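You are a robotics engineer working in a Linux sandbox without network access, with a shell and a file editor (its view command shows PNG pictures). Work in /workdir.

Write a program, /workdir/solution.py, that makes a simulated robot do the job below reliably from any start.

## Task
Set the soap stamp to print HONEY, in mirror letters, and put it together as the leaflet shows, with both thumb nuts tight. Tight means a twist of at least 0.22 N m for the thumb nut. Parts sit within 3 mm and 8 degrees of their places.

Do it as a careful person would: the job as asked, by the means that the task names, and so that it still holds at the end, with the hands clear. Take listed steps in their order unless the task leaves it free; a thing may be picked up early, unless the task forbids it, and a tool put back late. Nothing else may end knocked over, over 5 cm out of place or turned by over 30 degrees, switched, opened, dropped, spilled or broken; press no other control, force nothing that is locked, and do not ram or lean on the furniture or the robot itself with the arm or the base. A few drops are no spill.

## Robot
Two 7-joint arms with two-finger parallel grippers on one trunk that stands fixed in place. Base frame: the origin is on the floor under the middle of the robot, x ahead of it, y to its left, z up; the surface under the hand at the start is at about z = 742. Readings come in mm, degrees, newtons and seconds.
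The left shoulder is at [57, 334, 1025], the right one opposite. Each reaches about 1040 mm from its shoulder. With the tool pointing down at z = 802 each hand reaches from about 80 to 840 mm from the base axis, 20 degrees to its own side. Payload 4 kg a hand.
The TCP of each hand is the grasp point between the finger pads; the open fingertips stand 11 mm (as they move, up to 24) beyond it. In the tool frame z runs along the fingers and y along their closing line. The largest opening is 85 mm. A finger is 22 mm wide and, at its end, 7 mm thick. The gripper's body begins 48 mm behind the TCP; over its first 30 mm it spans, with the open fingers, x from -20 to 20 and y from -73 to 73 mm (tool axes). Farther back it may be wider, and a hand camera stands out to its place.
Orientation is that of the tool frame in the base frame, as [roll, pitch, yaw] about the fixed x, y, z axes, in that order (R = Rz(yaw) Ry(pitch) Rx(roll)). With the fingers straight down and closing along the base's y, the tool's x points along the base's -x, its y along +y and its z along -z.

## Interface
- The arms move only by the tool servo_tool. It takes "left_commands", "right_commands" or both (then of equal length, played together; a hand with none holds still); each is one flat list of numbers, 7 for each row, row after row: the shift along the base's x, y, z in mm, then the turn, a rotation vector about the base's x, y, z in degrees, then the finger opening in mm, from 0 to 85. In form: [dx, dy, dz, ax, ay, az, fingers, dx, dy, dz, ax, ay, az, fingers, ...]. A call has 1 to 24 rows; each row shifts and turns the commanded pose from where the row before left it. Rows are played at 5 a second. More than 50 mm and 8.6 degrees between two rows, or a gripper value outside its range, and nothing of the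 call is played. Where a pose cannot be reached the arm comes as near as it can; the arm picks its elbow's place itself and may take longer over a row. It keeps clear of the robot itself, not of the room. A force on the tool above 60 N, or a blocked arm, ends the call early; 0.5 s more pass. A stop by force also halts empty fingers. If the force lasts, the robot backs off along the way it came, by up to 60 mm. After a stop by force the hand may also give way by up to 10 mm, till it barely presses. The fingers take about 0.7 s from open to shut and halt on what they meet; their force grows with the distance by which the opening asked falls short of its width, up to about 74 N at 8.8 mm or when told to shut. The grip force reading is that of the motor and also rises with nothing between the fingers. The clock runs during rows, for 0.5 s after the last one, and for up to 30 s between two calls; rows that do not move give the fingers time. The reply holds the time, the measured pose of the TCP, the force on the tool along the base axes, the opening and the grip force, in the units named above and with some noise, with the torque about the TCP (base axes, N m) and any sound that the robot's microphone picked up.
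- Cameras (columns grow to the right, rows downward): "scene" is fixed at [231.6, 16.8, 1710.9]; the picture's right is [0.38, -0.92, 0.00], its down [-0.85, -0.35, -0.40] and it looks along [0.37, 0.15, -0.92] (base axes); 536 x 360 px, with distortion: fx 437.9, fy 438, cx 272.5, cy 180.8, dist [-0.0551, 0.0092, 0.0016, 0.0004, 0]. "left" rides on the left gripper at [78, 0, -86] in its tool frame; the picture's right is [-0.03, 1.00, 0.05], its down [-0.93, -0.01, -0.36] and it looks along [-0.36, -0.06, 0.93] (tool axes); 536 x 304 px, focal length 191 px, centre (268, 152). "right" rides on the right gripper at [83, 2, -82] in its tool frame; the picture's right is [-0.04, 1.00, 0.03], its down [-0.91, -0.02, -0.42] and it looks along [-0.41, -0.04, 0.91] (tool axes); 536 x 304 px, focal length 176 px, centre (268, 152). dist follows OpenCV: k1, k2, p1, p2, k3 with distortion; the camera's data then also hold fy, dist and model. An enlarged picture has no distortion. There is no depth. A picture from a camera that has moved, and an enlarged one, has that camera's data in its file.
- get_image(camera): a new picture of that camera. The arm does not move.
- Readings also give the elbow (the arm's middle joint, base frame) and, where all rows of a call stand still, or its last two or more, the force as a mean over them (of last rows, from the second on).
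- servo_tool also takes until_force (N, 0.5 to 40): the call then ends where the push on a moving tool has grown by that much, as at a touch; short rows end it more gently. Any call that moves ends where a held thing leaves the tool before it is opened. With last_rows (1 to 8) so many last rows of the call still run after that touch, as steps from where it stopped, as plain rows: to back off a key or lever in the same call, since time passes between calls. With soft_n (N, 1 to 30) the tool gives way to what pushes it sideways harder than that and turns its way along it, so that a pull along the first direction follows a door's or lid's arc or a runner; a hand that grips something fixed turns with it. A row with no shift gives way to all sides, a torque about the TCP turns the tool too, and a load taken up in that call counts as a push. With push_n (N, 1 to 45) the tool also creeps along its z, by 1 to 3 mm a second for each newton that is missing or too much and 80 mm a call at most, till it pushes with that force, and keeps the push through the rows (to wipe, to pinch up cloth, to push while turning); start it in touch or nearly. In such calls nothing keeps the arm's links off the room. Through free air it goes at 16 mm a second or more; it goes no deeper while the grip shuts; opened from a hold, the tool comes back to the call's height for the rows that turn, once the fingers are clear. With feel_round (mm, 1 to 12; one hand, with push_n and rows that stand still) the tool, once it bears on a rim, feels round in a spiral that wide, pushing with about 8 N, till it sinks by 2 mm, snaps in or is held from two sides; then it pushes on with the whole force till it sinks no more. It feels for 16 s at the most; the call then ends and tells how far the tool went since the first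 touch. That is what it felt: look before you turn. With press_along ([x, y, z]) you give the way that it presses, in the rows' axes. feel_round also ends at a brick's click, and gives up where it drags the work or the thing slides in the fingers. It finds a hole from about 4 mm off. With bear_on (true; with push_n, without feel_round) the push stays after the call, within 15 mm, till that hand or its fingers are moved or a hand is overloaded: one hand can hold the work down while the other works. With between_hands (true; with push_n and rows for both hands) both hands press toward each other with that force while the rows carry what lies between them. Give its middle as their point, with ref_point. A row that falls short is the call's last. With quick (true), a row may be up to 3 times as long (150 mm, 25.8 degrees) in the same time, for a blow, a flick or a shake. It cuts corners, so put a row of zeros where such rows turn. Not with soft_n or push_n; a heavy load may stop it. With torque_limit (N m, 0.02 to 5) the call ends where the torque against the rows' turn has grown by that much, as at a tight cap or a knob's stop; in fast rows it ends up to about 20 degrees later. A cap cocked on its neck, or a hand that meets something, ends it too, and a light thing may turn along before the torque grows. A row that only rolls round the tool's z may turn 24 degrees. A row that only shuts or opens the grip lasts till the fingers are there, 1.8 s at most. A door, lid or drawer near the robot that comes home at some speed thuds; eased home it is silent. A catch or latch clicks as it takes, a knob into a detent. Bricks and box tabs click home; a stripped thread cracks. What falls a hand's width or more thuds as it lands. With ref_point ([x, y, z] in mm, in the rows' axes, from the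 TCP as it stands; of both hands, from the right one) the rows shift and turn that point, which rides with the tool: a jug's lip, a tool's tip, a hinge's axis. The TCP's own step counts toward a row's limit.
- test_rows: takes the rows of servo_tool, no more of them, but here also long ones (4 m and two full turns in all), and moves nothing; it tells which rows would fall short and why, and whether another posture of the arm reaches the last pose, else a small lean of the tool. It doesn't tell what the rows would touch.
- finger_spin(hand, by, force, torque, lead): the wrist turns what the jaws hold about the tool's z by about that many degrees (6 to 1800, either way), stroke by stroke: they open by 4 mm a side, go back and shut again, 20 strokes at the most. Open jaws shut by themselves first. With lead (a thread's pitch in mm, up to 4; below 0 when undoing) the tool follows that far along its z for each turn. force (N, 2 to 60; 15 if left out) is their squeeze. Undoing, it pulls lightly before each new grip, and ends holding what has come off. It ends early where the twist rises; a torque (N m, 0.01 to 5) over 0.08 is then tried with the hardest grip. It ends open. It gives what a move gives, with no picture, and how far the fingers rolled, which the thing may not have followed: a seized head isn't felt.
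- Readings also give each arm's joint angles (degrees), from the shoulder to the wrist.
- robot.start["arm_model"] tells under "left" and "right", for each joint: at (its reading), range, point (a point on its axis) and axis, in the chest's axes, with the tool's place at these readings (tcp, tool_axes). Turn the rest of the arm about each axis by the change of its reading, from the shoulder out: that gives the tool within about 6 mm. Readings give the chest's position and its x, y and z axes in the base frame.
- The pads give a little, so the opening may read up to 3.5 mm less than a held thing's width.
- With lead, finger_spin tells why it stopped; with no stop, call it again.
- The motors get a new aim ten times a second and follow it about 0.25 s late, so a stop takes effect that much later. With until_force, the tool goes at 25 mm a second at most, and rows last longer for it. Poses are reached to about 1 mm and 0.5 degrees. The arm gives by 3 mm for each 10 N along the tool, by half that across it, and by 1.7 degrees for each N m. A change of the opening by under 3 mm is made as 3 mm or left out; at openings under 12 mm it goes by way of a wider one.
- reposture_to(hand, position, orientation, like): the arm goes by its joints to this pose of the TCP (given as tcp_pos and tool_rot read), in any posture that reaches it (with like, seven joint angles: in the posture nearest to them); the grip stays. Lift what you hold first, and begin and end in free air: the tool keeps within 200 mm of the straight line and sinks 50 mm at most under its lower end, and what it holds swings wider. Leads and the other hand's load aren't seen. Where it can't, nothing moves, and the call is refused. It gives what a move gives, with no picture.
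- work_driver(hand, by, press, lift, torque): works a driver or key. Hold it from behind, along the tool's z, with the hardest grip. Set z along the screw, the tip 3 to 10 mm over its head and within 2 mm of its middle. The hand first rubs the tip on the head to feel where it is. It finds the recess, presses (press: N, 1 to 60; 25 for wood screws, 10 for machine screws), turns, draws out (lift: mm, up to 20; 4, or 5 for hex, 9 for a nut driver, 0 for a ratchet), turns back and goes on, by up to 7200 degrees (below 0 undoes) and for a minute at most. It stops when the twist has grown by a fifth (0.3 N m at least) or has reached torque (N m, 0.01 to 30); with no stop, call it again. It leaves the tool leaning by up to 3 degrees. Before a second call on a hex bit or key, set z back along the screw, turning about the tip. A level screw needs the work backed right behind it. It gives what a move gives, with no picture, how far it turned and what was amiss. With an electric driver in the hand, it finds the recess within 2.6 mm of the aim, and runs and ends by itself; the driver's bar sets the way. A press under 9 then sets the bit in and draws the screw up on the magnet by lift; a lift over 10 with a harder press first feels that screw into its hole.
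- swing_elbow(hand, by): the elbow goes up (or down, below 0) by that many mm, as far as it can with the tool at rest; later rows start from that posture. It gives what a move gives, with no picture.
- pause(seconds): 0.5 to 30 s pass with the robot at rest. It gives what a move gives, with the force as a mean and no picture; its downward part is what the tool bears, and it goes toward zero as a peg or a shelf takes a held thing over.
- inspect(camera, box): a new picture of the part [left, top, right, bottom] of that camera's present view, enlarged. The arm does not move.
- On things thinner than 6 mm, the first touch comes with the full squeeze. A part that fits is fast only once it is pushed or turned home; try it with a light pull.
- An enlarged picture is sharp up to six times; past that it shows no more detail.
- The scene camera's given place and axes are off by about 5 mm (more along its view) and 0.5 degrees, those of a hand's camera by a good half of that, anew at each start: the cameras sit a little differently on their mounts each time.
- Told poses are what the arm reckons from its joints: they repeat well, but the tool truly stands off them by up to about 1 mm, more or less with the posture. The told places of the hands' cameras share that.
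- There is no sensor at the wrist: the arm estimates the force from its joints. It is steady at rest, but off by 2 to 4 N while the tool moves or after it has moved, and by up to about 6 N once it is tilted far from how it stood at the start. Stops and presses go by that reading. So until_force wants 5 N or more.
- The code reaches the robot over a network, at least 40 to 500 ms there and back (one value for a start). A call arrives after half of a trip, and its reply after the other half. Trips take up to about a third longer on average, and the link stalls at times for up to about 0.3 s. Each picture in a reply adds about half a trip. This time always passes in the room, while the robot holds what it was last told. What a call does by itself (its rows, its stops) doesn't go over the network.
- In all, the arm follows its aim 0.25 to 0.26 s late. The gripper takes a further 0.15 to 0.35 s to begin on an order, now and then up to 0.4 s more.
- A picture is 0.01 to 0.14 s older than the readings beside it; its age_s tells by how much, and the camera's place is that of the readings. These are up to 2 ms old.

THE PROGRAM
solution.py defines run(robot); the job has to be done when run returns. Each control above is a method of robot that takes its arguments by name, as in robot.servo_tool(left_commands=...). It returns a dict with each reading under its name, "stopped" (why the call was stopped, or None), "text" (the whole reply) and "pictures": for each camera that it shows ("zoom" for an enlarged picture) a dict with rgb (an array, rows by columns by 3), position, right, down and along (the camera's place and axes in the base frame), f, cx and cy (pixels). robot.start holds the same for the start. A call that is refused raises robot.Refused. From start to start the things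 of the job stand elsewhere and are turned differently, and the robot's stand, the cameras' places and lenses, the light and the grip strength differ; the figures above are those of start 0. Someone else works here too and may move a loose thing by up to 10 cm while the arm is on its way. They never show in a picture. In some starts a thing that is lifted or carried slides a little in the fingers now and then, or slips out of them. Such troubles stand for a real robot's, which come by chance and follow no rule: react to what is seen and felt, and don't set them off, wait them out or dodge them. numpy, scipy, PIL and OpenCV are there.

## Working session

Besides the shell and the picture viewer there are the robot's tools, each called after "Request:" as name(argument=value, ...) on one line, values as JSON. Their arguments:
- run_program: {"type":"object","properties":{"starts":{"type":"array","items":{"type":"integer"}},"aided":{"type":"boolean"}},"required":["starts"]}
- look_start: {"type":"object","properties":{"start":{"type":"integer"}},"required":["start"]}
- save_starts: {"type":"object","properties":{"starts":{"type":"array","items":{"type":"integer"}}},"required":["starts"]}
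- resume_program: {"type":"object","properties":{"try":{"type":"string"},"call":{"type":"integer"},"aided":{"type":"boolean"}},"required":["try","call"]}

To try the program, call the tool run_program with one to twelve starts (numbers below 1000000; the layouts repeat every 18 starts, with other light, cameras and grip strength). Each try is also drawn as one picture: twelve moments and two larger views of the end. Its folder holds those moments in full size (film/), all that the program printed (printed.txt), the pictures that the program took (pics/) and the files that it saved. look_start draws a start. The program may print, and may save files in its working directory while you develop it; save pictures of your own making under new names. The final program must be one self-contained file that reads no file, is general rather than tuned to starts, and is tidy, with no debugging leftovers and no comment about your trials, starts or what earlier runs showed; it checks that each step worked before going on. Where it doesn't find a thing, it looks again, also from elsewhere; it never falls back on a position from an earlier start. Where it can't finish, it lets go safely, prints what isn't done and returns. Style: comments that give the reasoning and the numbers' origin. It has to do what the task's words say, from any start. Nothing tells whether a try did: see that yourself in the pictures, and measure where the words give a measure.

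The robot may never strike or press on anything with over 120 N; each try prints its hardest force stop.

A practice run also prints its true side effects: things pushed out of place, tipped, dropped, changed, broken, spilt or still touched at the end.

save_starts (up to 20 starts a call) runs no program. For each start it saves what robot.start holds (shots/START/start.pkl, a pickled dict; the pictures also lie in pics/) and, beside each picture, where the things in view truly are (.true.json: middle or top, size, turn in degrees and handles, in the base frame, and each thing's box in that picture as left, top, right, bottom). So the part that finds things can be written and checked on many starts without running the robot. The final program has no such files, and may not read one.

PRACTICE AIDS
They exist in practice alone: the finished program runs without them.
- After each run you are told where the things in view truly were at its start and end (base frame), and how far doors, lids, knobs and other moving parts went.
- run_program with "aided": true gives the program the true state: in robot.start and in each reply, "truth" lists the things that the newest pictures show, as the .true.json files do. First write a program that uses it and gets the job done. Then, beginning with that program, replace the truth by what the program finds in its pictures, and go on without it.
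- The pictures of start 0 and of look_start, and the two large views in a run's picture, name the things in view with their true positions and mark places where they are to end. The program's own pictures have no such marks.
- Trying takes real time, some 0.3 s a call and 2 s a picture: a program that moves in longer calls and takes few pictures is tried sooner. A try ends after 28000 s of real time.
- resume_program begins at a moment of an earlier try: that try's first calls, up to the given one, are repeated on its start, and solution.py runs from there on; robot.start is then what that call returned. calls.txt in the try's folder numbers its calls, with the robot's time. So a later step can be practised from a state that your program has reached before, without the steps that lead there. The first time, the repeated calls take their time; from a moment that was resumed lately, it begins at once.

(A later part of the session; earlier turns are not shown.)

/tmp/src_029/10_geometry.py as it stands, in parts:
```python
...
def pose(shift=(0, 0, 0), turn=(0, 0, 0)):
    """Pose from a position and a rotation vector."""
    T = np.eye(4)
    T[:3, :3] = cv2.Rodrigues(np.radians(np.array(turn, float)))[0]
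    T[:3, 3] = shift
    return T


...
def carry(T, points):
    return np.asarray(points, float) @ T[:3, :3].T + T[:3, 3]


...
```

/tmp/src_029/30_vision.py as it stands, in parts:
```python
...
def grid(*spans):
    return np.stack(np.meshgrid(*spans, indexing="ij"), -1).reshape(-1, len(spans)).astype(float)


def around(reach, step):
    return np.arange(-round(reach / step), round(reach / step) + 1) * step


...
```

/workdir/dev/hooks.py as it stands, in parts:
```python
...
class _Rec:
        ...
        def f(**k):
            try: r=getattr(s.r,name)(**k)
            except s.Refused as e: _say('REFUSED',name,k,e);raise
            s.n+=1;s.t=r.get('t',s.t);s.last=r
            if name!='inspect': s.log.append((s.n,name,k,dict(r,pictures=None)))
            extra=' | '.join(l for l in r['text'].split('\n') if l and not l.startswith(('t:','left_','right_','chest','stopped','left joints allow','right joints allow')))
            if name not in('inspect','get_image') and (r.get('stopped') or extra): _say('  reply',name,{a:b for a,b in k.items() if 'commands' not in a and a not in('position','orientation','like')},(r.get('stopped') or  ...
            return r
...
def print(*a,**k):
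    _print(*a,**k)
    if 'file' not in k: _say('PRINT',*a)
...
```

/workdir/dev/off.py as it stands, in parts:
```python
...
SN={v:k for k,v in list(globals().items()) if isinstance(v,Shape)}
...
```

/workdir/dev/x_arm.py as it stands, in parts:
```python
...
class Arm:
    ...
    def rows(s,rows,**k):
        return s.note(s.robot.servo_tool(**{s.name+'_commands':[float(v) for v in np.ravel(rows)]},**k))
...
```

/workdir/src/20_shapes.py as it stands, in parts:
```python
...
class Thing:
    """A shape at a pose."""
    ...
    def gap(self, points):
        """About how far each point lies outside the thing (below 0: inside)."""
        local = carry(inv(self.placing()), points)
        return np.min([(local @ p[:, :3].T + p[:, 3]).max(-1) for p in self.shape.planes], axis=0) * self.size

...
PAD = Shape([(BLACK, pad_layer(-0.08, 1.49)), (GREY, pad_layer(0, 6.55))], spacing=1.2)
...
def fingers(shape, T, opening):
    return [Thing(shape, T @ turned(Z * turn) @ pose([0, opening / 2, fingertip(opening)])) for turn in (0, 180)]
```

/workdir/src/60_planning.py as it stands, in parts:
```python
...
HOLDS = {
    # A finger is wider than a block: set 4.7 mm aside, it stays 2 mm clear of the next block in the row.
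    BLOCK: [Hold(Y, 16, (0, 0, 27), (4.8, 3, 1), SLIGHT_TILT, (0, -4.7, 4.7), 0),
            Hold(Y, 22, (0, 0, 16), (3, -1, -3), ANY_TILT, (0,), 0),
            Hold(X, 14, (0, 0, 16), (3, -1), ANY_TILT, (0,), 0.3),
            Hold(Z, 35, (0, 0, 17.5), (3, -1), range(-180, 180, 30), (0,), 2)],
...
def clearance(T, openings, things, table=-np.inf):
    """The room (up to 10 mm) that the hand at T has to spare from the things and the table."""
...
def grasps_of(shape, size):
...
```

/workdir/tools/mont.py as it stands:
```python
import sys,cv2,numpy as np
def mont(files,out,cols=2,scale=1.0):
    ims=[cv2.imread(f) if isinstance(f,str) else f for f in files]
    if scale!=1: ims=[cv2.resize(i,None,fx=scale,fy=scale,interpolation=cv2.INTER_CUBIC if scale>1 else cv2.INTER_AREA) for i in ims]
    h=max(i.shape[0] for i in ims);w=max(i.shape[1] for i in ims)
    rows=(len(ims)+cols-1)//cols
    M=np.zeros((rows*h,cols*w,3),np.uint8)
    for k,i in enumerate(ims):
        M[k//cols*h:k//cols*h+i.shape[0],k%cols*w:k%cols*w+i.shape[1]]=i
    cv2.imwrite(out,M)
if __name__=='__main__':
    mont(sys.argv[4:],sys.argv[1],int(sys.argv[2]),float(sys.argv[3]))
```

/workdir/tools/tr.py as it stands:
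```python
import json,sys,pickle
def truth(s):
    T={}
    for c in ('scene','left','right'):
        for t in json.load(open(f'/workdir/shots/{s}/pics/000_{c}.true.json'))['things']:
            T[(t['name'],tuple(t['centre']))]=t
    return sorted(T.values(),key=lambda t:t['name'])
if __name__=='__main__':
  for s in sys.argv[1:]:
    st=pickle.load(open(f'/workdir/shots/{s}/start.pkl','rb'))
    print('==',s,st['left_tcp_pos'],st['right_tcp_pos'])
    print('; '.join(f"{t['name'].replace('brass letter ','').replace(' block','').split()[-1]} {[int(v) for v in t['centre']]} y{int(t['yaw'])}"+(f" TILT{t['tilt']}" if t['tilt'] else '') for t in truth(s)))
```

```bash
cd /workdir && cat src/30_vision.py src/40_finding.py | head -c 29000
```

```text
# ---------------------------------------------------------------------------
# Seeing: shapes are searched for in the hand cameras' pictures by their edges
# and colours, and then fitted to the edges.
# ---------------------------------------------------------------------------

DIRECTIONS = 8
UNSEEN = 255
GRADES = np.float32(10000)  # pictures are kept as 16-bit numbers, to save memory


def join_tiles(tiles):
    """One picture from rows of tiles. Each tile has its own exposure, which is evened out along the seams."""
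    rows, columns = len(tiles), len(tiles[0])
    pick = np.eye(rows * columns).reshape(rows, columns, -1)
    links, jumps = [np.ones(rows * columns)], [np.zeros(3)]
    for i, j in np.ndindex(rows, columns):
        for axis, (k, m) in enumerate(((i + 1, j), (i, j + 1))):
            if k < rows and m < columns:
                links.append(pick[k, m] - pick[i, j])
                ratio = (tiles[i][j].take(-1, axis) + 1.0) / (tiles[k][m].take(0, axis) + 1.0)
                jumps.append(np.percentile(np.log(ratio), range(25, 76), axis=0).mean(0))
    gains = np.exp(np.linalg.lstsq(np.array(links), np.array(jumps), rcond=None)[0]).reshape(rows, columns, 3)
    return np.vstack([np.hstack([np.float32(t * g) for t, g in zip(*row)]) for row in zip(tiles, gains)])


def tints(image):
    """Warmth (log of red to blue) and redness (log of red to green)."""
    red, green, blue = np.moveaxis(np.log(np.exp(image) - 16), -1, 0)
    return red - blue, red - green


def ramp(value, zero, one):
    return np.clip((value - zero) / (one - zero), 0, 1)


def colour_layers(image, wood_warmth, wood_redness, blue_warmth):
    """How much each pixel looks black, brass, red, blue, grey, and any of these.

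    Judging against the table and the blue boards takes out a camera's colour
    cast: bare metal is about 0.35 warmer than the boards, whatever the wood.
    """
    warmth, redness = tints(image)
    cold = (warmth - wood_warmth) / (blue_warmth - wood_warmth)
    light = image.max(2)
    black = ramp(light - np.percentile(light[::4, ::4], 65), -0.4, -0.75)
    red = ramp(redness - wood_redness - 0.2 * (warmth - wood_warmth), 0.2, 0.35)
    glare = ramp(np.exp(image[..., 1]) - 20, 235, 250)  # overexposure halves a tint
    brass = ramp(warmth * (1 + glare) - wood_warmth - 0.2 * black, 0.05, 0.3) * (1 - red)
    blue = ramp(cold, 0.62, 0.8)
    grey = ramp((wood_warmth - warmth) / max(wood_warmth - blue_warmth - 0.35, 0.15), 0.33, 0.6)
    layers = [black * (1 - brass - red) * (1 - blue), brass, red, blue, grey * (1 - blue) * (1 - black)]
    return layers + [np.minimum(sum(layers), 1)]


class View:
    """A picture, with the pose of the hand that took it."""

    def __init__(self, arm, rgb, focal, centre):
        self.arm, self.tool, self.opening = arm, arm.T, arm.width
        self.focal, self.centre = focal, np.array(centre) - 0.5
        # Log brightness, so that contrast does not depend on exposure; the 20 keeps the grain of dark areas down.
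        self.image = np.uint16(GRADES * np.log(cv2.GaussianBlur(rgb, (0, 0), 0.7) + 20))
        self.layers = {}
        self.hand = fingers(PAD, arm.T, arm.width) + fingers(KNUCKLE, arm.T, arm.width)

    def camera(self):
        return self.tool @ self.arm.mount

    def eye(self):
        return self.camera()[:3, 3]

    def pixels(self, rays):
        return rays[..., :2] / np.maximum(rays[..., 2:], 1) * self.focal + self.centre

    def project(self, points):
        return self.pixels(carry(inv(self.camera()), points))

    def unhidden(self, points, things):
        eye = self.eye()
        sight = unit(points - eye)
        clear = np.ones(len(points), bool)
        for thing in things:
            middle = thing.middle() - eye
            near = clear & (middle @ middle - (sight @ middle) ** 2 < (thing.shape.radius * thing.size) ** 2)
            if near.any():
                clear[near] = ~thing.hides(points[near], eye)
        return clear

    def beside(self, points, things):
        """Which points have none of the things before or behind them."""
        return self.unhidden(3 * points - 2 * self.eye(), things)

    def shows(self, points, things=()):
        """Which points are in the picture and hidden neither by the fingers nor by one of the things."""
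        pixels = self.project(points)
        shown = ((pixels > 4) & (pixels < np.array(self.image.shape[1::-1]) - 5)).all(1)
        shown[shown] = self.unhidden(points[shown], [*self.hand, *things])
        return shown

    def outline(self, thing):
        """Points and directions (in the shape's measures) of the thing's outline and marks."""
        edges = thing.edges()
        to_eye = carry(inv(thing.placing()), self.eye()) - edges[:, 0]
        edges = edges[(to_eye * edges[:, 2]).sum(1) * (to_eye * edges[:, 3]).sum(1) < 0]
        edges = edges[~thing.hides(carry(thing.placing(), edges[:, 0]), self.eye())]
        return edges[:, 0], edges[:, 1], unit(edges[:, 2] + edges[:, 3])

    def cues(self, shrink):
        """Per pixel of the shrunk picture, from 0 to 100: the colours, then edges in eight directions."""
        if shrink not in self.layers:
            image = cv2.resize(self.image, None, fx=1 / shrink, fy=1 / shrink, interpolation=cv2.INTER_AREA) / GRADES
            across, down = (cv2.Sobel(image, -1, *order) / 8 for order in ((1, 0), (0, 1)))
            xx, xy, yy = (across * across).sum(2), (across * down).sum(2), (down * down).sum(2) + 1e-9
            # Only narrow ridges of slope count: shadows are broad, and wood grain is faint.
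            strength = ramp(cv2.morphologyEx(np.sqrt(xx + yy), cv2.MORPH_TOPHAT, np.ones((3, 3))), 0.01, 0.04)
            layers = colour_layers(image, *self.arm.palette)
            for a in np.arange(DIRECTIONS) * np.pi / DIRECTIONS:
                c, s = float(np.cos(a)), float(np.sin(a))
                layers.append(strength * ((s * s * xx - 2 * s * c * xy + c * c * yy) / (xx + yy)) ** 4)
            covered = np.pad(np.zeros(np.array(xx.shape) - 2, np.uint8), 1, constant_values=UNSEEN)
            for part in self.hand:
                hull = cv2.convexHull(np.int32(self.project(part.corners()) / shrink))
                cv2.fillConvexPoly(covered, hull, UNSEEN)
            self.layers[shrink] = np.stack([np.uint8(100 * layer) | covered for layer in layers])
        return self.layers[shrink]

    def evidence(self, thing, others, shifts, step):
        """For each shift of the thing, the sums and counts of three cues: its edges, its colours on it and round it."""
        placing = inv(self.camera()) @ thing.placing()
        points, directions, outward = self.outline(thing)
        run = self.pixels(carry(placing, points + directions)) - self.pixels(carry(placing, points))
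        slants = COLOURS + np.round(np.arctan2(run[:, 1], run[:, 0]) / np.pi * DIRECTIONS).astype(int) % DIRECTIONS
        skin, normals = thing.shape.skin[:, 0], thing.shape.skin[:, 1]
        facing = (unit(inv(placing)[:3, 3] - skin) * normals).sum(1) > 0.35
        facing[facing] = ~thing.hides(carry(thing.placing(), skin[facing]), self.eye())
        halo = (points + 1.7 * step * outward)[::3]
        akin = [other for other in [thing, *others] if other.shape.colours[0] == thing.shape.colours[0]]
        halo = halo[self.beside(carry(thing.placing(), halo), akin)]
        pixel = norm(thing.middle() - self.eye()) / self.focal
        shrink = 2 ** max(1, int(np.log2(step / pixel)))
        cues = self.cues(shrink)
        moves = np.float32(shifts @ self.camera()[:3, :3]).T
        colours, result = thing.shape.colours, []
        for spots, layer in ((points, slants), (skin[facing], colours[facing]), (halo, colours[:1])):
            stride = 1 + len(spots) // 100 * (len(shifts) > 300)  # a wide search makes do with fewer points
            spots, layer = spots[::stride], layer[::stride]
            x, y, z = np.float32(carry(placing, spots)).T[..., None] + moves[:, None]
            zoom = float(self.focal / shrink) / np.maximum(z, 1)
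            left, top = np.float32((self.centre + 0.5) / shrink)
            where = (layer[:, None], np.int32(y * zoom + top), np.int32(x * zoom + left))
            values = cues.take(np.ravel_multi_index(where, cues.shape, mode="clip"))
            seen = (values != UNSEEN) & self.unhidden(carry(thing.placing(), spots), others)[:, None]
            result.append([(values * seen).sum(0) / 100, 0.85 * seen.sum(0) + 0.15 * len(spots)])
        return np.array(result)

    def relief(self, blur):
        """How sharply the picture changes at each pixel; on shiny metal that outlasts a change of light."""
        slope = norm(np.dstack([cv2.Sobel(self.image / GRADES, -1, *order) for order in ((1, 0), (0, 1))]), axis=2)
        return cv2.GaussianBlur(np.sqrt(slope), (0, 0), blur)

    def surface(self, thing):
        """A few thousand points, evenly spread over the thing as the picture shows it."""
        stride = max(2, int(thing.shape.radius / 8))
        pixels = grid(*[range(0, extent, stride) for extent in self.image.shape[1::-1]])
        behind = carry(self.camera(), 300 * np.c_[(pixels - self.centre) / self.focal, np.ones(len(pixels))])
        share = thing.struck(behind, self.eye())
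        return (behind + share[:, None] * (self.eye() - behind))[share > 0]

    def match(self, placing, points, directions, reach):
        """Looks across each outline point for an edge, up to reach mm away (placing: shape to camera).

        Returns the points that have one, the normals of the planes through
        the camera and those edges, and the size of a pixel there.
        """
        rays = carry(placing, points)
        pixel = rays[:, 2].mean() / self.focal
        at = self.pixels(rays)
        along = unit(self.pixels(carry(placing, points + directions)) - at)
        across = along[:, ::-1] * [1, -1]
        span = max(1.5, round(reach / pixel))
        offsets = np.arange(-span - 1, span + 1.1, 0.5)
        line = at[:, None] + offsets[:, None] * across[:, None]
        profile = np.mean([sample(self.image, line + k * along[:, None]) for k in (-1.5, 0, 1.5)], axis=0) / GRADES
        slope = norm(profile[:, 2:] - profile[:, :-2], axis=2)
        before, peak, after = slope[:, :-2], slope[:, 1:-1], slope[:, 2:]
        offsets = offsets[2:-2] + 0.25 * (before - after) / np.minimum(before - 2 * peak + after, -1e-6)
        merit = (peak >= np.maximum(before, after)) * (peak > 0.04) * np.sqrt(peak) * np.exp(-(offsets / span) ** 2)
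        found = merit.max(1) > 0
        at = at + np.take_along_axis(offsets, merit.argmax(1)[:, None], 1) * across - self.centre
        normals = np.cross(np.c_[at, np.full(len(at), self.focal)], np.c_[along, np.zeros(len(at))])
        return points[found], unit(normals[found]), pixel


def sample(image, pixels):
    return cv2.remap(image, pixels.astype(np.float32), None, cv2.INTER_LINEAR, borderMode=cv2.BORDER_REPLICATE)


def adjust(sights, doubt, reaches, others=()):
    """Finds the unknowns x that lay the outlines on the pictures' edges (robust Gauss-Newton).

    sights(x) lists (view, camera pose, thing); doubt tells how far from 0 each unknown may be.
    """
    def placings(x):
        return np.array([inv(camera) @ thing.placing() for _, camera, thing in sights(x * doubt)])

    x, unknowns = np.zeros(len(doubt)), np.eye(len(doubt))
    for reach in reaches:
        start = placings(x)
        rates = np.stack([(placings(x + 1e-3 * e) - start) / 1e-3 for e in unknowns], axis=1)
        table = [np.zeros((0, len(x) + 2))]
        for (view, _, thing), placing, rate in zip(sights(x * doubt), start, rates):
            points, directions, _ = view.outline(thing)
            shown = view.shows(carry(thing.placing(), points), others)
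            if shown.any():
                points, normals, pixel = view.match(placing, points[shown], directions[shown], reach)
                columns = [(carry(M, points) * normals).sum(1) for M in (placing, *rate)]
                table.append(np.column_stack([np.full(len(points), pixel), *columns]))
        table = np.vstack(table)
        noise, miss, slopes = 0.15 + table[:, 0], table[:, 1], table[:, 2:]
        change = np.zeros(len(x))
        for softness in (1, 0.5, 0.3, 0.3):
            weights = 1 / (1 + ((miss + slopes @ change) / (softness * reach)) ** 2) / noise ** 2
            change = -np.linalg.solve(slopes.T * weights @ slopes + unknowns, slopes.T * weights @ miss + x)
        x += change
    return x * doubt


def nudged(thing, x):
    """The thing after a shift, a turn about its middle and a change of size."""
    middle = thing.middle()
    other = thing.moved(pose(middle + x[:3], x[3:6]) @ pose(-middle) @ thing.T)
    other.size += x[6]
    return other


def fit(thing, views, others=(), reaches=(2, 1.5, 1, 0.7, 0.5), rise=3, tilt=0, size=0):
    doubt = np.array([3, 3, rise, tilt, tilt, 5, size])
    x = adjust(lambda x: [(v, v.camera(), nudged(thing, x)) for v in views], doubt, reaches, others)
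    return nudged(thing, x)


def follow_slide(part, first, view):
    """Where a part (posed in the tool's frame, as of the first view) now is between the fingers.

    It can only shift along the pads and turn on them. One camera is poor at
    depth, so a slide that does not go the way of gravity has to show clearly.
    """
    points = first.surface(part.moved(first.tool @ part.T))
    points = points[first.shows(points)]
    local = np.float32(carry(inv(first.tool @ part.T), points))
    sight = unit((part.middle() - view.arm.mount[:3, 3]) * (1 - Y))
    ways = np.array([[*np.cross(sight, Y) / 2, 0, 0, 0, 0], [*sight * 3, 0, 0, 0, 0], [0, 0, 0, 0, 5, 0, 0]])
    best = np.zeros(7)
    rounds = [(grid(around(24, 1), around(3, 1), around(6, 1)), 5, 2)]
    rounds += [(grid(*[around(2, 1)] * 3) / n, 1, 1) for n in (2, 4, 4, 8, 16)]
    for tries, stride, blur in rounds:
        slides = best + tries @ ways
        placings = np.float32([inv(view.arm.mount) @ nudged(part, slide).T for slide in slides])
        rays = local[::stride] @ placings[:, :3, :3].swapaxes(1, 2) + placings[:, None, :3, 3]
        unlike = distance.cdist(sample(first.relief(blur), first.project(points[None, ::stride])),
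                                sample(view.relief(blur), view.pixels(rays)), "correlation")[0]
        sideways = norm(slides[:, :3] @ view.tool[:2, :3].T, axis=1)
        best = slides[np.nanargmin(unlike + 0.03 * sideways + 0.003 * abs(slides[:, 4]))]
    return nudged(part, best)


def grid(*spans):
    return np.stack(np.meshgrid(*spans, indexing="ij"), -1).reshape(-1, len(spans)).astype(float)


def around(reach, step):
    return np.arange(-round(reach / step), round(reach / step) + 1) * step


def likeness(thing, views, others, step, shifts=np.zeros((1, 3))):
    """How well the pictures bear the thing out, from 0 to 1, for each shift. Scant evidence counts for less."""
    total = sum((view.evidence(thing, others, shifts, step) for view in views), np.zeros((3, 2, len(shifts))))
    edges, inside, outside = total[:, 0] / (total[:, 1] + 1)
    return edges * (0.25 + 0.75 * inside) * (1 - 0.7 * outside)


def search(guesses, views, others, step, shifts):
    """The guesses, each at its best shift, best first."""
    scores = np.array([likeness(guess, views, others, step, shifts) for guess in guesses])
    return [guesses[i].moved(pose(shifts[scores[i].argmax()]) @ guesses[i].T) for i in np.argsort(-scores.max(1))]


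# ---------------------------------------------------------------------------
# Finding the things on the table
# ---------------------------------------------------------------------------

# ups: which of the shape's directions may point up when it lies at rest.
# period: the turn about its own z after which it looks the same.
Kind = collections.namedtuple("Kind", "name period ups")
KINDS = {
    CLAMP: Kind("window clamp", 180, [Z]),
    BLOCK: Kind("letter block", 180, [Z, X, Y, -Z]),
    SPACER: Kind("spacer", 15, [Z, X]),
    GUIDE: Kind("bar guide", 360, [Z, Y, -Y, X, -Z - 0.2 * X]),
    NUT: Kind("thumb nut", 30, [Z, -Z, X + 0.268 * Y, Z + 0.7 * X]),
}
SURE = 0.42  # true matches mostly have a likeness of 0.45 to 0.75, false ones under 0.3
CHART_X, CHART_Y = np.arange(270, 970, 2), np.arange(-600, 680, 2)  # all of the table that a hand can get at


def named(part):
    return f"{KINDS[part.shape].name} {part.letter or ''}".strip()


@functools.cache
def glyph(letter, turn):
    """The letter's picture at 4 pixels a mm."""
    xs, ys = around(5.5, 0.25), around(7, 0.25)
    apart = from_strokes(letter, grid(xs, ys)).reshape(len(xs), len(ys))
    return np.float32(np.rot90(ramp(apart, 1.7, 0.9), turn // 90))


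def read_letter(block, views, others):
    """The block with its letter named and its y axis up that letter; unchanged if no picture shows it clearly."""
    xs, ys = around(6.75, 0.25), around(8.25, 0.25)
    points = carry(block.placing(), grid(xs, ys, [34.7]))
    choices = [(letter, turn) for letter in STROKES for turn in ((0,) if letter in "HON" else (0, 180))]
    total, weight = np.zeros(len(choices)), 0.01
    for view in views:
        facing = unit(view.eye() - points.mean(0)) @ block.T[:3, 2]
        if facing > 0.3 and view.shows(points, others).mean() > 0.9:
            face = sample(view.image, view.project(points).reshape(len(xs), len(ys), 2))[..., 0] / GRADES
            total += [facing ** 3 * cv2.matchTemplate(face, glyph(*c), cv2.TM_CCOEFF_NORMED).max() for c in choices]
            weight += facing ** 3
    second, best = np.sort(total / weight)[-2:]
    if best < 0.65 or best - second < 0.12:  # H and N, the most alike, score about 0.2 apart
        return block
    letter, turn = choices[total.argmax()]
    block = block.moved(block.T @ turned(Z * turn))
    block.letter = letter
    return block


def resting(shape, size, up, yaw, spot):
    """The shape with its direction `up` pointing up, its middle over the spot and its lowest corner level with it."""
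    thing = Thing(shape, turned(Z * yaw) @ inv(frame((0, 0, 0), X if abs(unit(up) @ Z) > 0.5 else Z, up)), size)
    return thing.moved(pose(spot - np.r_[thing.middle()[:2], thing.corners()[:, 2].min()]) @ thing.T)


def facing(thing, direction, period=180):
    """The thing turned by whole periods, so that its y axis points as nearly as can be in that direction."""
    return max((thing.moved(thing.T @ turned(Z * turn)) for turn in range(0, 360, period)),
               key=lambda other: other.T[:3, 1] @ direction)


def levelled(thing):
    """A fit tilts by up to 4 degrees where a part in fact lies flat."""
    up = max(np.r_[thing.T[:3, :3].T, -thing.T[:3, :3].T], key=lambda axis: axis[2])
    return nudged(thing, np.r_[0, 0, 0, np.degrees(np.cross(up, Z)), 0]) if angle(up, Z) < 5 else thing


def measure_palette(views, table):
    """The tints of the table (most of what is seen) and of the blue boards (the coldest few percent)."""
    points = grid(CHART_X[40:240:4], CHART_Y[::4], [table])
    seen = [sample(view.image, view.project(points)[None])[0, view.shows(points)] for view in views]
    warmth, redness = tints(np.vstack(seen) / GRADES)
    return [float(np.percentile(*pick)) for pick in ((warmth, 60), (redness, 60), (warmth, 3))]


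def draw_charts(views, height, known=()):
    """Plans of the table at that height, 2 mm a cell: of each colour, less the known parts, and of the bare wood."""
    points = grid(CHART_X, CHART_Y, [height])
    total, weight = np.zeros((COLOURS, len(points))), np.full(len(points), 0.02)
    for view in views:
        shown = view.shows(points)
        column, row = np.int32(view.project(points[shown]) / 2).T
        steep = unit(view.eye() - points[shown])[:, 2] ** 8  # steep views count most
        colours = view.cues(2)[:COLOURS, row, column] % UNSEEN * view.beside(points[shown], known)
        total[:, shown] += steep * colours / 100
        weight[shown] += steep
    charts = (total / weight).reshape(COLOURS, len(CHART_X), -1)
    wood = (charts[NOT_WOOD] < 0.45) & (weight.reshape(len(CHART_X), -1) > 0.06)
    patches = ndimage.label(ndimage.binary_opening(wood, iterations=2))[0]
    top = np.argwhere(patches == 1 + np.bincount(patches.ravel())[1:].argmax())
    top = cv2.fillConvexPoly(np.zeros(wood.shape), cv2.convexHull(np.int32(top[:, ::-1])), 1)
    return charts * cv2.erode(top, np.ones((15, 15))), wood * top


def peaks(chart, apart, least):
    """Cells of the chart's highest spots, highest first."""
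    chart = chart.copy()
    while chart.max() > least:
        i, j = np.unravel_index(chart.argmax(), chart.shape)
        yield i, j
        chart[np.hypot(CHART_X[:, None] - CHART_X[i], CHART_Y - CHART_Y[j]) < apart] = 0


def nearest_views(views, point, count):
    return sorted(views, key=lambda v: -v.shows(point + ring(0, 20, 0, 6)).mean() / norm(v.eye() - point) ** 2)[:count]


def best_fit(guesses, views, others, **freedom):
    """Fits each guess and returns the best, with its score set. It also counts how many edges a fit accounts for."""
    fitted = [fit(guess, views, others, **freedom) for guess in guesses]
    for thing in fitted:
        thing.score = likeness(thing, views, others, 1 + thing.shape.radius / 150)[0]
    return max(fitted, key=lambda thing: thing.score ** 2 * sum(len(view.outline(thing)[0]) for view in views))


def taken(spot, others):
    return any(other.hides(spot[None], spot + 400 * Z)[0] for other in others)


def find_large(shape, charts, views, others, sizes, levels):
    """The best match for a large thing, sought where its footprint fits the chart of its colour."""
    def match_about(x, y, turns):
        spot = np.array([x, y, levels[0]])
        near = nearest_views(views, spot, max(6, int(shape.radius / 23)))
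        guesses = [Thing(shape, pose(spot, Z * turn), size) for turn in turns for size in sizes]
        return best_fit(search(guesses, near, others, 1.4 * step, shifts)[:3], near, others,
                        reaches=(6, 4, 3, 2, 1.5, 1), size=0.03 * (len(sizes) > 1))

    chart = charts[shape.colours[0]]
    if shape.colours[0] != GREY:  # a board goes on under what lies on it, and the leaflet between its pictures
        chart = ndimage.grey_closing(chart, 35)
    yaws, fits = np.zeros((2, *chart.shape))
    for yaw in range(-90, 90, 3):
        corners = carry(turned(Z * yaw), shape.corners)[:, 1::-1] * np.mean(sizes) / 2
        half = int(abs(corners).max()) + 9
        inside = cv2.fillConvexPoly(np.zeros((2 * half + 1,) * 2), cv2.convexHull(np.int32(corners + half + 0.5)), 1)
        rim = cv2.dilate(inside, cv2.getStructuringElement(cv2.MORPH_ELLIPSE, (15, 15))) - inside
        kernel = inside / inside.sum() - 0.7 * rim / rim.sum()
        match = cv2.filter2D(chart, -1, kernel, borderType=cv2.BORDER_REPLICATE)
        yaws[match > fits], fits = yaw, np.maximum(fits, match)
    step = 1 + shape.radius / 70
    shifts = grid(*[around(shape.radius / 4, step)] * 2, np.subtract(levels, levels[0]))
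    best = Thing(shape, pose())
    for i, j in itertools.islice(peaks(fits, 110, 0.01), 12):
        akin = [other for other in others if shape.colours[0] in (other.shape.colours[0], NOT_WOOD)]
        if taken(np.array([CHART_X[i], CHART_Y[j], levels[0]]), akin):
            continue
        rough = match_about(CHART_X[i], CHART_Y[j], yaws[i, j] + [-3, 0, 3, 90])
        again = match_about(*rough.T[:2, 3], [heading(rough.T[:, 0])])  # at the exact turn, the size shows better
        best = max(best, rough, again, key=lambda thing: thing.score)
        if best.score > (SURE if shape.radius < 150 else 0.25):  # nothing else is as large as those
            break
    return best


def spots_of(shape, charts, height):
    """Where the charts show a patch of the shape's colours."""
    chart = ndimage.gaussian_filter(charts[np.unique(shape.colours)].sum(0), shape.radius / 8)
    return [np.array([CHART_X[i], CHART_Y[j], height]) for i, j in peaks(chart, 8 + 0.7 * shape.radius, 0.35)]


def postures(shape, size, ups, spot):
    return [resting(shape, size, up, yaw, spot) for up in ups
            for yaw in range(0, 360 if up[:2].any() else KINDS[shape].period, 15)]


def identify(guesses, views, others):
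    """The best fit of the guesses. A letter that reads clearly bears a block out, however deep it stands in a slot."""
    near = nearest_views(views, guesses[0].middle(), 4)
    part = levelled(best_fit(guesses, near, others, tilt=5))
    read = read_letter(part, views, others) if part.shape is BLOCK else part
    read.score += 0.15 * (read is not part)
    return read


def second_opinion(part, views, others):
    """The part, or the same one lying another way if the views clearly speak for that."""
    guesses = postures(part.shape, part.size, KINDS[part.shape].ups, np.r_[part.middle()[:2], part.bottom()])
    guesses = search(guesses, views, others, 1.5, grid(around(6, 1.5), around(6, 1.5), [0]))
    rival = best_fit(guesses[:3], views, others, rise=0)
    return rival if rival.score > part.score + 0.12 else part


def match_lying(shape, size, spot, views, others):
    """The best match for a part that lies flat about that spot of the table, or on a board there."""
    step, reach = 1 + shape.radius / 25, 4 + 0.4 * shape.radius
    levels = [0, 8, 16] if any(other.gap(spot + 10 * Z) < 20 for other in others) else [0, 8]
    if all(taken(point, others) for point in spot + ring(0, reach, 0, 4)):
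        levels.remove(0)
    shifts = grid(around(reach, step), around(reach, step), np.multiply(levels, size))
    guesses = postures(shape, size, KINDS[shape].ups, spot)
    return identify(search(guesses, nearest_views(views, spot, 3), [], step, shifts)[:4], views, others)


def match_leaning(shape, size, spot, views, others):
    """The best match for a part that has its middle about the spot and is turned any way at all."""
    step, reach = 1.5 + shape.radius / 20, 4 + 0.3 * shape.radius
    ups = [up for up in grid(*[around(2, 1)] * 3) if abs(up).max() == 2 and heading(up) % 360 < KINDS[shape].period]
    guesses = [guess.moved(pose(spot - guess.middle()) @ guess.T) for guess in postures(shape, size, ups, spot)]
    near = nearest_views(views, spot, 3)
    guesses = search(guesses, near, [], step, grid(around(reach, step), around(reach, step), around(10, step)))
    for turn, count in ((8, 12), (4, 4)):
        step *= 0.75
        guesses = [nudged(guess, np.r_[0, 0, 0, change, 0]) for guess in guesses[:count]
                   for change in grid(*[around(turn, turn)] * 3)]
        guesses = search(guesses, near, others, step, grid(*[around(2 * step, step)] * 3))
    return identify(guesses[:4], views, others)


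def find_parts(wanted, needed, expected, views, fixed, size, table):
    """The loose parts; wanted counts them by shape.

    They are sought where they are expected, then lying flat anywhere, and
    those of the shape that is needed next also leaning on something.
    """
    def missing(shape):
        return wanted[shape] > sum(part.shape is shape for part in found)

    def known():
        return [thing for thing in fixed + found if thing.shape.radius < 50 or thing.shape is LEAFLET]

    def accept(least):
        for part in sorted(matches, key=lambda t: -t.score):
            rivals = [] if part.shape is CLAMP else known()
            if part.score > least and missing(part.shape) and all(other.gap(part.middle()) > 3 for other in rivals):
                found.append(part)

    found, matches = [], []
    for part in expected:
        nearby = search([part], nearest_views(views, part.middle(), 4), fixed, 1.5,
                        grid(around(4.5, 1.5), around(4.5, 1.5), around(9, 1.5)))
        matches.append(identify([part] + nearby, views, fixed))
    accept(SURE)
    for shape in filter(missing, wanted):
        charts, others = draw_charts(views, table + 16, known())[0], fixed + found
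        if shape is CLAMP:
            matches.append(find_large(CLAMP, charts, views, others, [size], table + np.array([0, 8, 20]) * size))
        else:
            matches += [match_lying(shape, size, spot, views, others) for spot in spots_of(shape, charts, table)]
        accept(SURE)
    for height in table + np.array([16, 36, 56]):
        if missing(needed):
            for spot in spots_of(needed, draw_charts(views, height, known())[0], height)[:4]:
                if missing(needed):
                    matches.append(match_leaning(needed, size, spot, views, fixed + found))
                    accept(SURE)
    accept(0.15)
    return found
```

```bash
cd /workdir && cat src/30_vision.py src/40_finding.py | tail -c +29001; cat dev/off.py; awk '/slipped/{f=1} f' runs/030_start62/log.txt | grep -v "^    [A-Za-z]* \[" | cut -c1-200 | head -60; grep "^    clamp" runs/030_start62/log.txt
```

```text
import sys,glob,pickle,time,types
sys.path.insert(0,'/workdir/tools')
from mont import mont
from tr import truth
for f in sorted(glob.glob('/workdir/src/*.py')): exec(compile(open(f).read(),f,'exec'))
np.set_printoptions(precision=2,suppress=True,linewidth=170)
def load(d):
    s=int(d.split('start')[1]);st=pickle.load(open(f'/workdir/shots/{s}/start.pkl','rb'));A={};V=[]
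    for h in ('left','right'):
        p=st['pictures'][h];T=pose(st[h+'_tcp_pos']);T[:3,:3]=Rotation.from_euler('xyz',st[h+'_tool_rot'],degrees=True).as_matrix()
        A[h]=types.SimpleNamespace(name=h,mount=inv(T)@frame(p['position'],p['right'],p['along']))
    for c in pickle.load(open(d+'/log.pkl','rb')):
        a=A[c['hand']];a.T=pose(c['p']);a.T[:3,:3]=c['R'];a.width=c['w']
        rgb=cv2.imdecode(c['rgb'],1)[...,::-1]
        tiles=[np.hsplit(r,rgb.shape[1]//536) for r in np.vsplit(rgb,rgb.shape[0]//304)]
        v=View(a,join_tiles(tiles),c['f'],(c['cx'],c['cy']));v.tag=c['tag'];V.append(v)
    return s,A,V
SH={'block':BLOCK,'spacer':SPACER,'guide':GUIDE,'nut':NUT,'clamp':CLAMP,'base':BASE}
def true_things(tr):
    out=[];s=[t for t in tr if 'base' in t['name']][0]['size'][0]/200
    for t in tr:
        k=t['name'].split()[-1];sh=SH.get(k) or (TYPE_BOARD if 'type' in t['name'] else FITTINGS_BOARD)
        th=Thing(sh,pose(t['centre'],Z*t['yaw'])@pose(-sh.middle*s),s);th.name=t['name'];th.tilt=t['tilt']
        if k=='block': th.letter=t['name'].split()[2].upper()
        out.append(th)
    return out
def bgr(v): return np.clip(np.exp(v.image/GRADES)-20,0,255).astype(np.uint8)[...,::-1].copy()
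def crop(v,things,others=(),px=300,margin=1.25):
    th=things[0];c=v.project(th.middle());r=th.shape.radius*th.size*margin*v.focal/carry(inv(v.camera()),th.middle())[2];k=px/2/r
    im=cv2.warpAffine(bgr(v),np.array([[k,0,px/2-k*c[0]],[0,k,px/2-k*c[1]]]),(px,px),flags=cv2.INTER_CUBIC)
    for th in things:
        p=v.outline(th)[0];p=p[v.shows(carry(th.placing(),p),others)]
        for u in np.round((v.project(carry(th.placing(),p))-c)*k+px/2).astype(int):
            if (u>=0).all() and (u<px-1).all(): im[u[1]:u[1]+2,u[0]:u[0]+2]=(0,255,0)
    return im
RUNS=sorted(glob.glob('/workdir/runs/00[78]_*'),key=lambda d:int(d.split('start')[1]))
def loadgt(d):
    s,A,V=load(d);M,R=pickle.load(open('/workdir/dev/gt.pkl','rb'))[s];TT=[]
    for h in A: A[h].mount=M[h]
    for n,T,sz in R:
        k=n.split()[-1];t=Thing(SH.get(k) or (TYPE_BOARD if 'type' in n else FITTINGS_BOARD),T,sz);t.name=n;TT.append(t)
        if k=='block': t.letter=n.split()[2].upper()
    return s,A,V,TT

def th(p):
    if not p: return None
    t=Thing(globals()[p[0]],p[1],p[2]);t.letter,t.score=p[3:];return t
def rawviews(run):
    f=open(f'/workdir/runs/{run}/views.pkl','rb');out=[]
    while True:
        try: out.append(pickle.load(f))
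        except Exception: return out
def mkview(c):
    a=types.SimpleNamespace(name=c['arm'],T=c['T'],width=c['width'],mount=c['mount'],palette=c['palette'],held=th(c['held']))
    v=View(a,np.float32(cv2.imdecode(c['rgb'],1)[...,::-1]),c['focal'],c['centre'])
    v.things=[th(p) for p in c['things']];v.held=a.held;v.load=a.held and [a.held.moved(a.T@a.held.T)];v.where=c['where'];v.n=c['n'];v.table=c['table'];v.mounted=c['mounted']
    return v
def label(im,s): cv2.putText(im,str(s),(4,16),0,.5,(0,255,255),1);return im
SN={v:k for k,v in list(globals().items()) if isinstance(v,Shape)}
def ds(t): return '%s %s y%.1f t%.1f s%.2f'%(t.letter or SN[t.shape].lower(),t.middle().round(1),heading(t.T[:,0]),angle(t.T[:3,2],Z),t.score)
[590 661 v87] PRINT Looking again: the window clamp has slipped out of the fingers.
[773 756 v103]   SEEK d [0.2 0.2 0. ] 4.70 max 0.4
[773 756 v103] STOCK table 740.1 size 0.940 wall 686
    type_board [651.  359.9 745.6] y-90.9 t0.0 s0.56
    fittings_board [ 650.8 -141.7  749.9] y-73.7 t0.0 s0.51
[773 756 v103] PLAN left clamp [716.9 -15.5 753.2] y-55.3 t0.0 s0.51 -> clamp [617.5 148.2 776.3] y-31.1 t0.0 s0.00 w47.0 tilt 30/30 tip [24.5  0.  10.4] final
[784 786 v105]   SEEN clamp [716.3 -15.6 753.2] y-55.4 t0.0 s0.65 d [-0.6 -0.1 -0. ]
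[789 795 v105] PRINT Looking again: the fingers did not close squarely on the window clamp.
[972 893 v121]   SEEK d [ 0.2 -0.1 -0. ] 4.56 max 0.3
[972 893 v121]   LEANING [572.   176.   756.07] clamp [603.9 133.4 743.1] y-31.5 t137.1 s0.35
[972 893 v121]   LEANING [664.   118.   756.07] clamp [620.7 113.8 767.9] y152.5 t112.0 s0.19
[972 893 v121]   LEANING [690.    36.   756.07] clamp [721.   -7.8 747.9] y127.7 t171.2 s0.33
[972 893 v121]   LEANING [754.   -52.   756.07] clamp [724.2 -10.8 750.6] y127.8 t14.9 s0.52
[972 893 v121] STOCK table 740.1 size 0.940 wall 685
    type_board [650.8 359.4 745.7] y-91.0 t0.0 s0.54
    fittings_board [ 651.1 -141.6  749.5] y-73.7 t0.0 s0.54
[972 893 v121] PLAN left clamp [724.2 -10.8 750.6] y127.8 t14.9 s0.52 -> clamp [617.7 148.1 776.3] y148.9 t0.0 s0.00 w47.0 tilt 33/30 tip [-24.5   0.   10.4] final
[983 934 v123]   SEEN clamp [723.8 -10.6 750.6] y127.7 t14.9 s0.64 d [-0.4  0.1 -0.1]
[988 943 v123] PRINT Looking again: the fingers did not close squarely on the window clamp.
[1170 1037 v139]   SEEK d [-0.2 -0.1  0. ] 4.30 max 0.3
[1170 1037 v139] STOCK table 740.1 size 0.940 wall 686
    type_board [651.  359.7 745.8] y-90.9 t0.0 s0.51
    fittings_board [ 650.8 -141.8  749.9] y-73.7 t0.0 s0.54
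[1170 1037 v139] PLAN left clamp [725.5 -10.2 750.8] y128.0 t14.3 s0.53 -> clamp [617.5 148.  776.3] y148.9 t0.0 s0.00 w47.0 tilt 33/30 tip [-24.5   0.   10.4] final
[1181 1071 v141]   SEEN clamp [724.9  -9.6 750.8] y128.0 t14.3 s0.64 d [-0.6  0.6 -0. ]
[1186 1080 v141] PRINT Looking again: the fingers did not close squarely on the window clamp.
[1368 1176 v157]   SEEK d [-0.1 -0.  -0.1] 4.68 max 0.3
[1368 1176 v157] STOCK table 740.1 size 0.940 wall 686
    type_board [651.6 360.  744.3] y-91.0 t0.0 s0.59
    fittings_board [ 650.8 -141.6  749.6] y-73.7 t0.0 s0.57
[1368 1176 v157] PLAN left clamp [727.5  -8.2 750.7] y129.3 t14.3 s0.57 -> clamp [617.4 148.  776.3] y148.8 t0.0 s0.00 w47.0 tilt 33/30 tip [-24.5   0.   10.4] final
[1379 1204 v159]   SEEN clamp [727.4  -8.1 750.7] y129.3 t14.3 s0.61 d [-0.2  0.1  0. ]
[1384 1213 v159]   reply servo_tool {} stopped in row 2 (left hand): the held thing left the tool | 
[1384 1213 v159] PRINT Looking again: the fingers did not close squarely on the window clamp.
[1566 1308 v175]   SEEK d [0.1 0.  0. ] 4.59 max 0.2
[1566 1308 v175] STOCK table 740.1 size 0.940 wall 685
    type_board [651.1 359.5 745.4] y-91.0 t0.0 s0.53
    fittings_board [ 650.8 -141.6  749.7] y-73.8 t0.0 s0.54
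[1566 1308 v175] PLAN left clamp [730.4  -7.2 750.8] y130.5 t14.7 s0.49 -> clamp [617.5 148.  776.3] y148.9 t0.0 s0.00 w47.0 tilt 33/30 tip [-24.5   0.   10.4] final
[1577 1342 v177]   SEEN clamp [729.8  -7.  750.8] y130.3 t14.7 s0.64 d [-0.6  0.1 -0.1]
[1582 1351 v177] PRINT Looking again: the fingers did not close squarely on the window clamp.
[1764 1445 v193]   SEEK d [-0.   0.2  0.1] 4.69 max 0.3
[1764 1445 v193] STOCK table 740.1 size 0.940 wall 686
    type_board [651.  359.9 745.5] y-90.9 t0.0 s0.56
    fittings_board [ 650.8 -141.6  749.8] y-73.7 t0.0 s0.54
[1764 1445 v193] PLAN left clamp [730.5  -5.8 750.4] y131.4 t14.2 s0.56 -> clamp [617.5 148.2 776.3] y149.0 t0.0 s0.00 w47.0 tilt 33/30 tip [-24.5   0.   10.4] final
[1775 1472 v195]   SEEN clamp [729.8  -6.1 750.4] y131.3 t14.2 s0.64 d [-0.7 -0.3 -0.1]
[1780 1481 v195] PRINT Looking again: the fingers did not close squarely on the window clamp.
[1782 1491 v195] PRINT Not done: window clamp, bar guide, bar guide, thumb nut, thumb nut.
[1782 1491 v195] END real 1738 cpu 317 mem 451
    clamp [ 698.8 -120.2  767.1] y-82.7 t0.0 s0.55
    clamp [716.9 -15.5 753.2] y-55.3 t0.0 s0.51
    clamp [724.2 -10.8 750.6] y127.8 t14.9 s0.52
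    clamp [725.5 -10.2 750.8] y128.0 t14.3 s0.53
    clamp [727.5  -8.2 750.7] y129.3 t14.3 s0.57
    clamp [730.4  -7.2 750.8] y130.5 t14.7 s0.49
    clamp [730.5  -5.8 750.4] y131.4 t14.2 s0.56
```

```bash
cd /workdir && grep -B6 -A3 "finds no way" runs/029_start46/log.txt | grep -v "^    [A-Za-z_]* \[" | cut -c1-520 | head -40; grep -c REFUSED runs/02[6-9]*/log.txt runs/030*/log.txt | grep -v ":0"
```

```text
[490 528 v56] PLAN left Y [530.2 -18.6 754. ] y29.6 t90.0 s0.67 -> Y [699.8  95.6 772.9] y-177.8 t0.0 s0.00 w14.0 tilt 45/45 tip [ 0.   2.1 13.9] final
[498 549 v58]   SEEN Y [531.4 -18.9 754. ] y29.7 t90.0 s0.75 d [ 1.2 -0.3  0.1]
[505 560 v59]   HOLD w14.0/14.0 off [ 0.3 -0.1  0.2] r0.3
[507 565 v59] REFUSED reposture_to {'hand': 'left', 'position': [699.1246032652487, 110.84232244768461, 868.9491104183819], 'orientation': [-179.99999999999997, -44.66912219333386, -87.76256701993593], 'like': [-7.398590023509254, 59.27946483700763, -17.428811727465074, 61.68023691897929, -34.144370514387376, 61.781606941195605, 103.38703283013047]} it found no way there; nothing moved
[507 565 v59] REFUSED reposture_to {'hand': 'left', 'position': [524.4390036217947, 171.10805976821987, 902.56161471399], 'orientation': [173.28365917327224, -7.963176700034146, -57.74324888041568], 'like': [0.05070498824537317, 33.0, -19.164405863732537, 92.0, 0.0, 55.0, 42.043516415065234]} it found no way there; nothing moved
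[507 565 v59] REFUSED reposture_to {'hand': 'left', 'position': [448.64058851165294, 200.21521466497458, 1035.6026529075004], 'orientation': [176.90787743037362, -3.8525955048918945, -60.51310302231977], 'like': [0.05070498824537317, 15.0, -19.164405863732537, 92.0, 0.0, 73.0, 42.043516415065234]} it found no way there; nothing moved
[507 565 v59] PRINT Looking again: the left arm finds no way to where it is needed.
[519 582 v60]   LOWER 6 short -0.4 [-0.   0.2] F [0.2, -0.1, 3.2]
[527 593 v62]   SEEN Y [531.8 -19.7 754. ] y29.6 t90.0 s0.75 d [-0.4  0.1 -0.3]
[708 733 v78]   SEEK d [-0.   0.   0.2] 0.80 max 0.3
--
[708 733 v78] PLAN left Y [532.1 -20.1 752.8] y29.3 t90.0 s0.69 -> Y [699.8  95.7 772.9] y-177.6 t0.0 s0.00 w14.0 tilt 45/45 tip [ 0.  -0.7 16.7] final
[715 759 v80]   SEEN Y [532.6 -21.  752.8] y29.7 t90.0 s0.69 d [ 0.7 -0.9  0.4]
[722 771 v81]   HOLD w14.0/14.0 off [-1.6 -0.2 -0.5] r-0.4
[724 776 v81] REFUSED reposture_to {'hand': 'left', 'position': [698.9084143102932, 112.08861443822869, 872.4338908508815], 'orientation': [180.0, -45.41098609823877, -87.59857740226704], 'like': [-7.810988512112121, 59.10721149565233, -17.45892252748986, 61.95529245683145, -34.95693156299478, 62.00762897170926, 103.94901348450735]} it found no way there; nothing moved
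[724 776 v81] REFUSED reposture_to {'hand': 'left', 'position': [525.5225437519059, 174.644962844058, 902.1354241512561], 'orientation': [173.36506326073098, -7.829978606085214, -57.34055680767623], 'like': [-0.10549425605606055, 33.0, -18.87946126374493, 92.0, 0.0, 55.0, 42.02450674225368]} it found no way there; nothing moved
[724 776 v81] REFUSED reposture_to {'hand': 'left', 'position': [449.606901400001, 203.12938402999856, 1035.4372337459313], 'orientation': [176.94321243074853, -3.7875047110569255, -60.06508237723102], 'like': [-0.10549425605606055, 15.0, -18.87946126374493, 92.0, 0.0, 73.0, 42.02450674225368]} it found no way there; nothing moved
[724 776 v81] PRINT Looking again: the left arm finds no way to where it is needed.
[725 780 v81]   reply reposture_to {'hand': 'left'} stopped (left hand): the held thing left the tool | heard: thud
[725 780 v81] PRINT Looking again: the letter block Y has slipped out of the fingers.
[906 919 v97]   SEEK d [ 0.  -0.2 -0. ] 0.81 max 0.2
runs/027_start39/log.txt:1
runs/029_start21/log.txt:1
runs/029_start46/log.txt:7
runs/030_start31/log.txt:1
```

```bash
cd /workdir && cat > dev/g1.py <<'EOF'
exec(open('/workdir/dev/off.py').read())
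P=grid(around(10.75,.5),[0],-np.arange(0.25,37,.5));pad=Thing(PAD,pose());P=P[pad.gap(P+[0,.5,0])<0]
for sh in HOLDS:
    G=grasps_of(sh,0.95);part=Thing(sh,pose(),0.95);rows=collections.defaultdict(list)
    for g in G:
        a=[(part.gap(carry(f.T,P))<0).sum()/4 for f in fingers(PAD,g.T,g.width-1)]
        rows[round(g.width/.95)].append((min(a),clearance(g.T,[g.width-8],[part])))
    for w,r in rows.items():
        r=np.array(r);i=np.argsort(r[:,0]);print(SN[sh],w,len(r),'area',np.percentile(r[:,0],[0,5,10,25,50,100]),'pen',np.percentile(r[:,1],[100,95,90,50]))
EOF
python dev/g1.py
```

```text
BLOCK 16 90 area [ 73.75  74.5   74.5   77.5   97.75 130.75] pen [-4.48 -4.48 -4.48 -4.48]
BLOCK 22 144 area [ 18.75  21.    28.25  45.44  63.25 131.75] pen [-2.49 -3.78 -4.32 -4.48]
BLOCK 14 96 area [118.75 121.25 122.25 138.25 199.75 307.25] pen [-4.13 -4.48 -4.48 -4.48]
BLOCK 35 48 area [ 50.    50.    50.    53.19  71.88 102.75] pen [-4.45 -4.45 -4.51 -4.51]
SPACER 20 432 area [ 4.25  7.75  9.25 19.75 41.25 67.75] pen [-3.95 -4.16 -4.18 -4.4 ]
SPACER 13 144 area [116.25 116.25 116.25 116.25 155.25 207.75] pen [-4.51 -4.51 -4.51 -4.51]
CLAMP 50 84 area [  0.     0.     0.    87.25 114.   143.5 ] pen [ 3.3  -0.4  -1.04 -3.23]
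GUIDE 36 144 area [ 77.5   88.59 109.   136.75 194.38 316.75] pen [-4.48 -4.48 -4.48 -4.48]
GUIDE 48 96 area [ 88.25  91.25 101.5  150.69 177.75 221.25] pen [-4.48 -4.48 -4.48 -4.48]
NUT 29 144 area [20.   20.07 20.5  24.44 47.75 76.25] pen [-3.68 -4.23 -4.49 -4.49]
NUT 16 24 area [201.25 201.25 201.25 201.25 201.25 201.25] pen [-4.48 -4.48 -4.48 -4.48]
```

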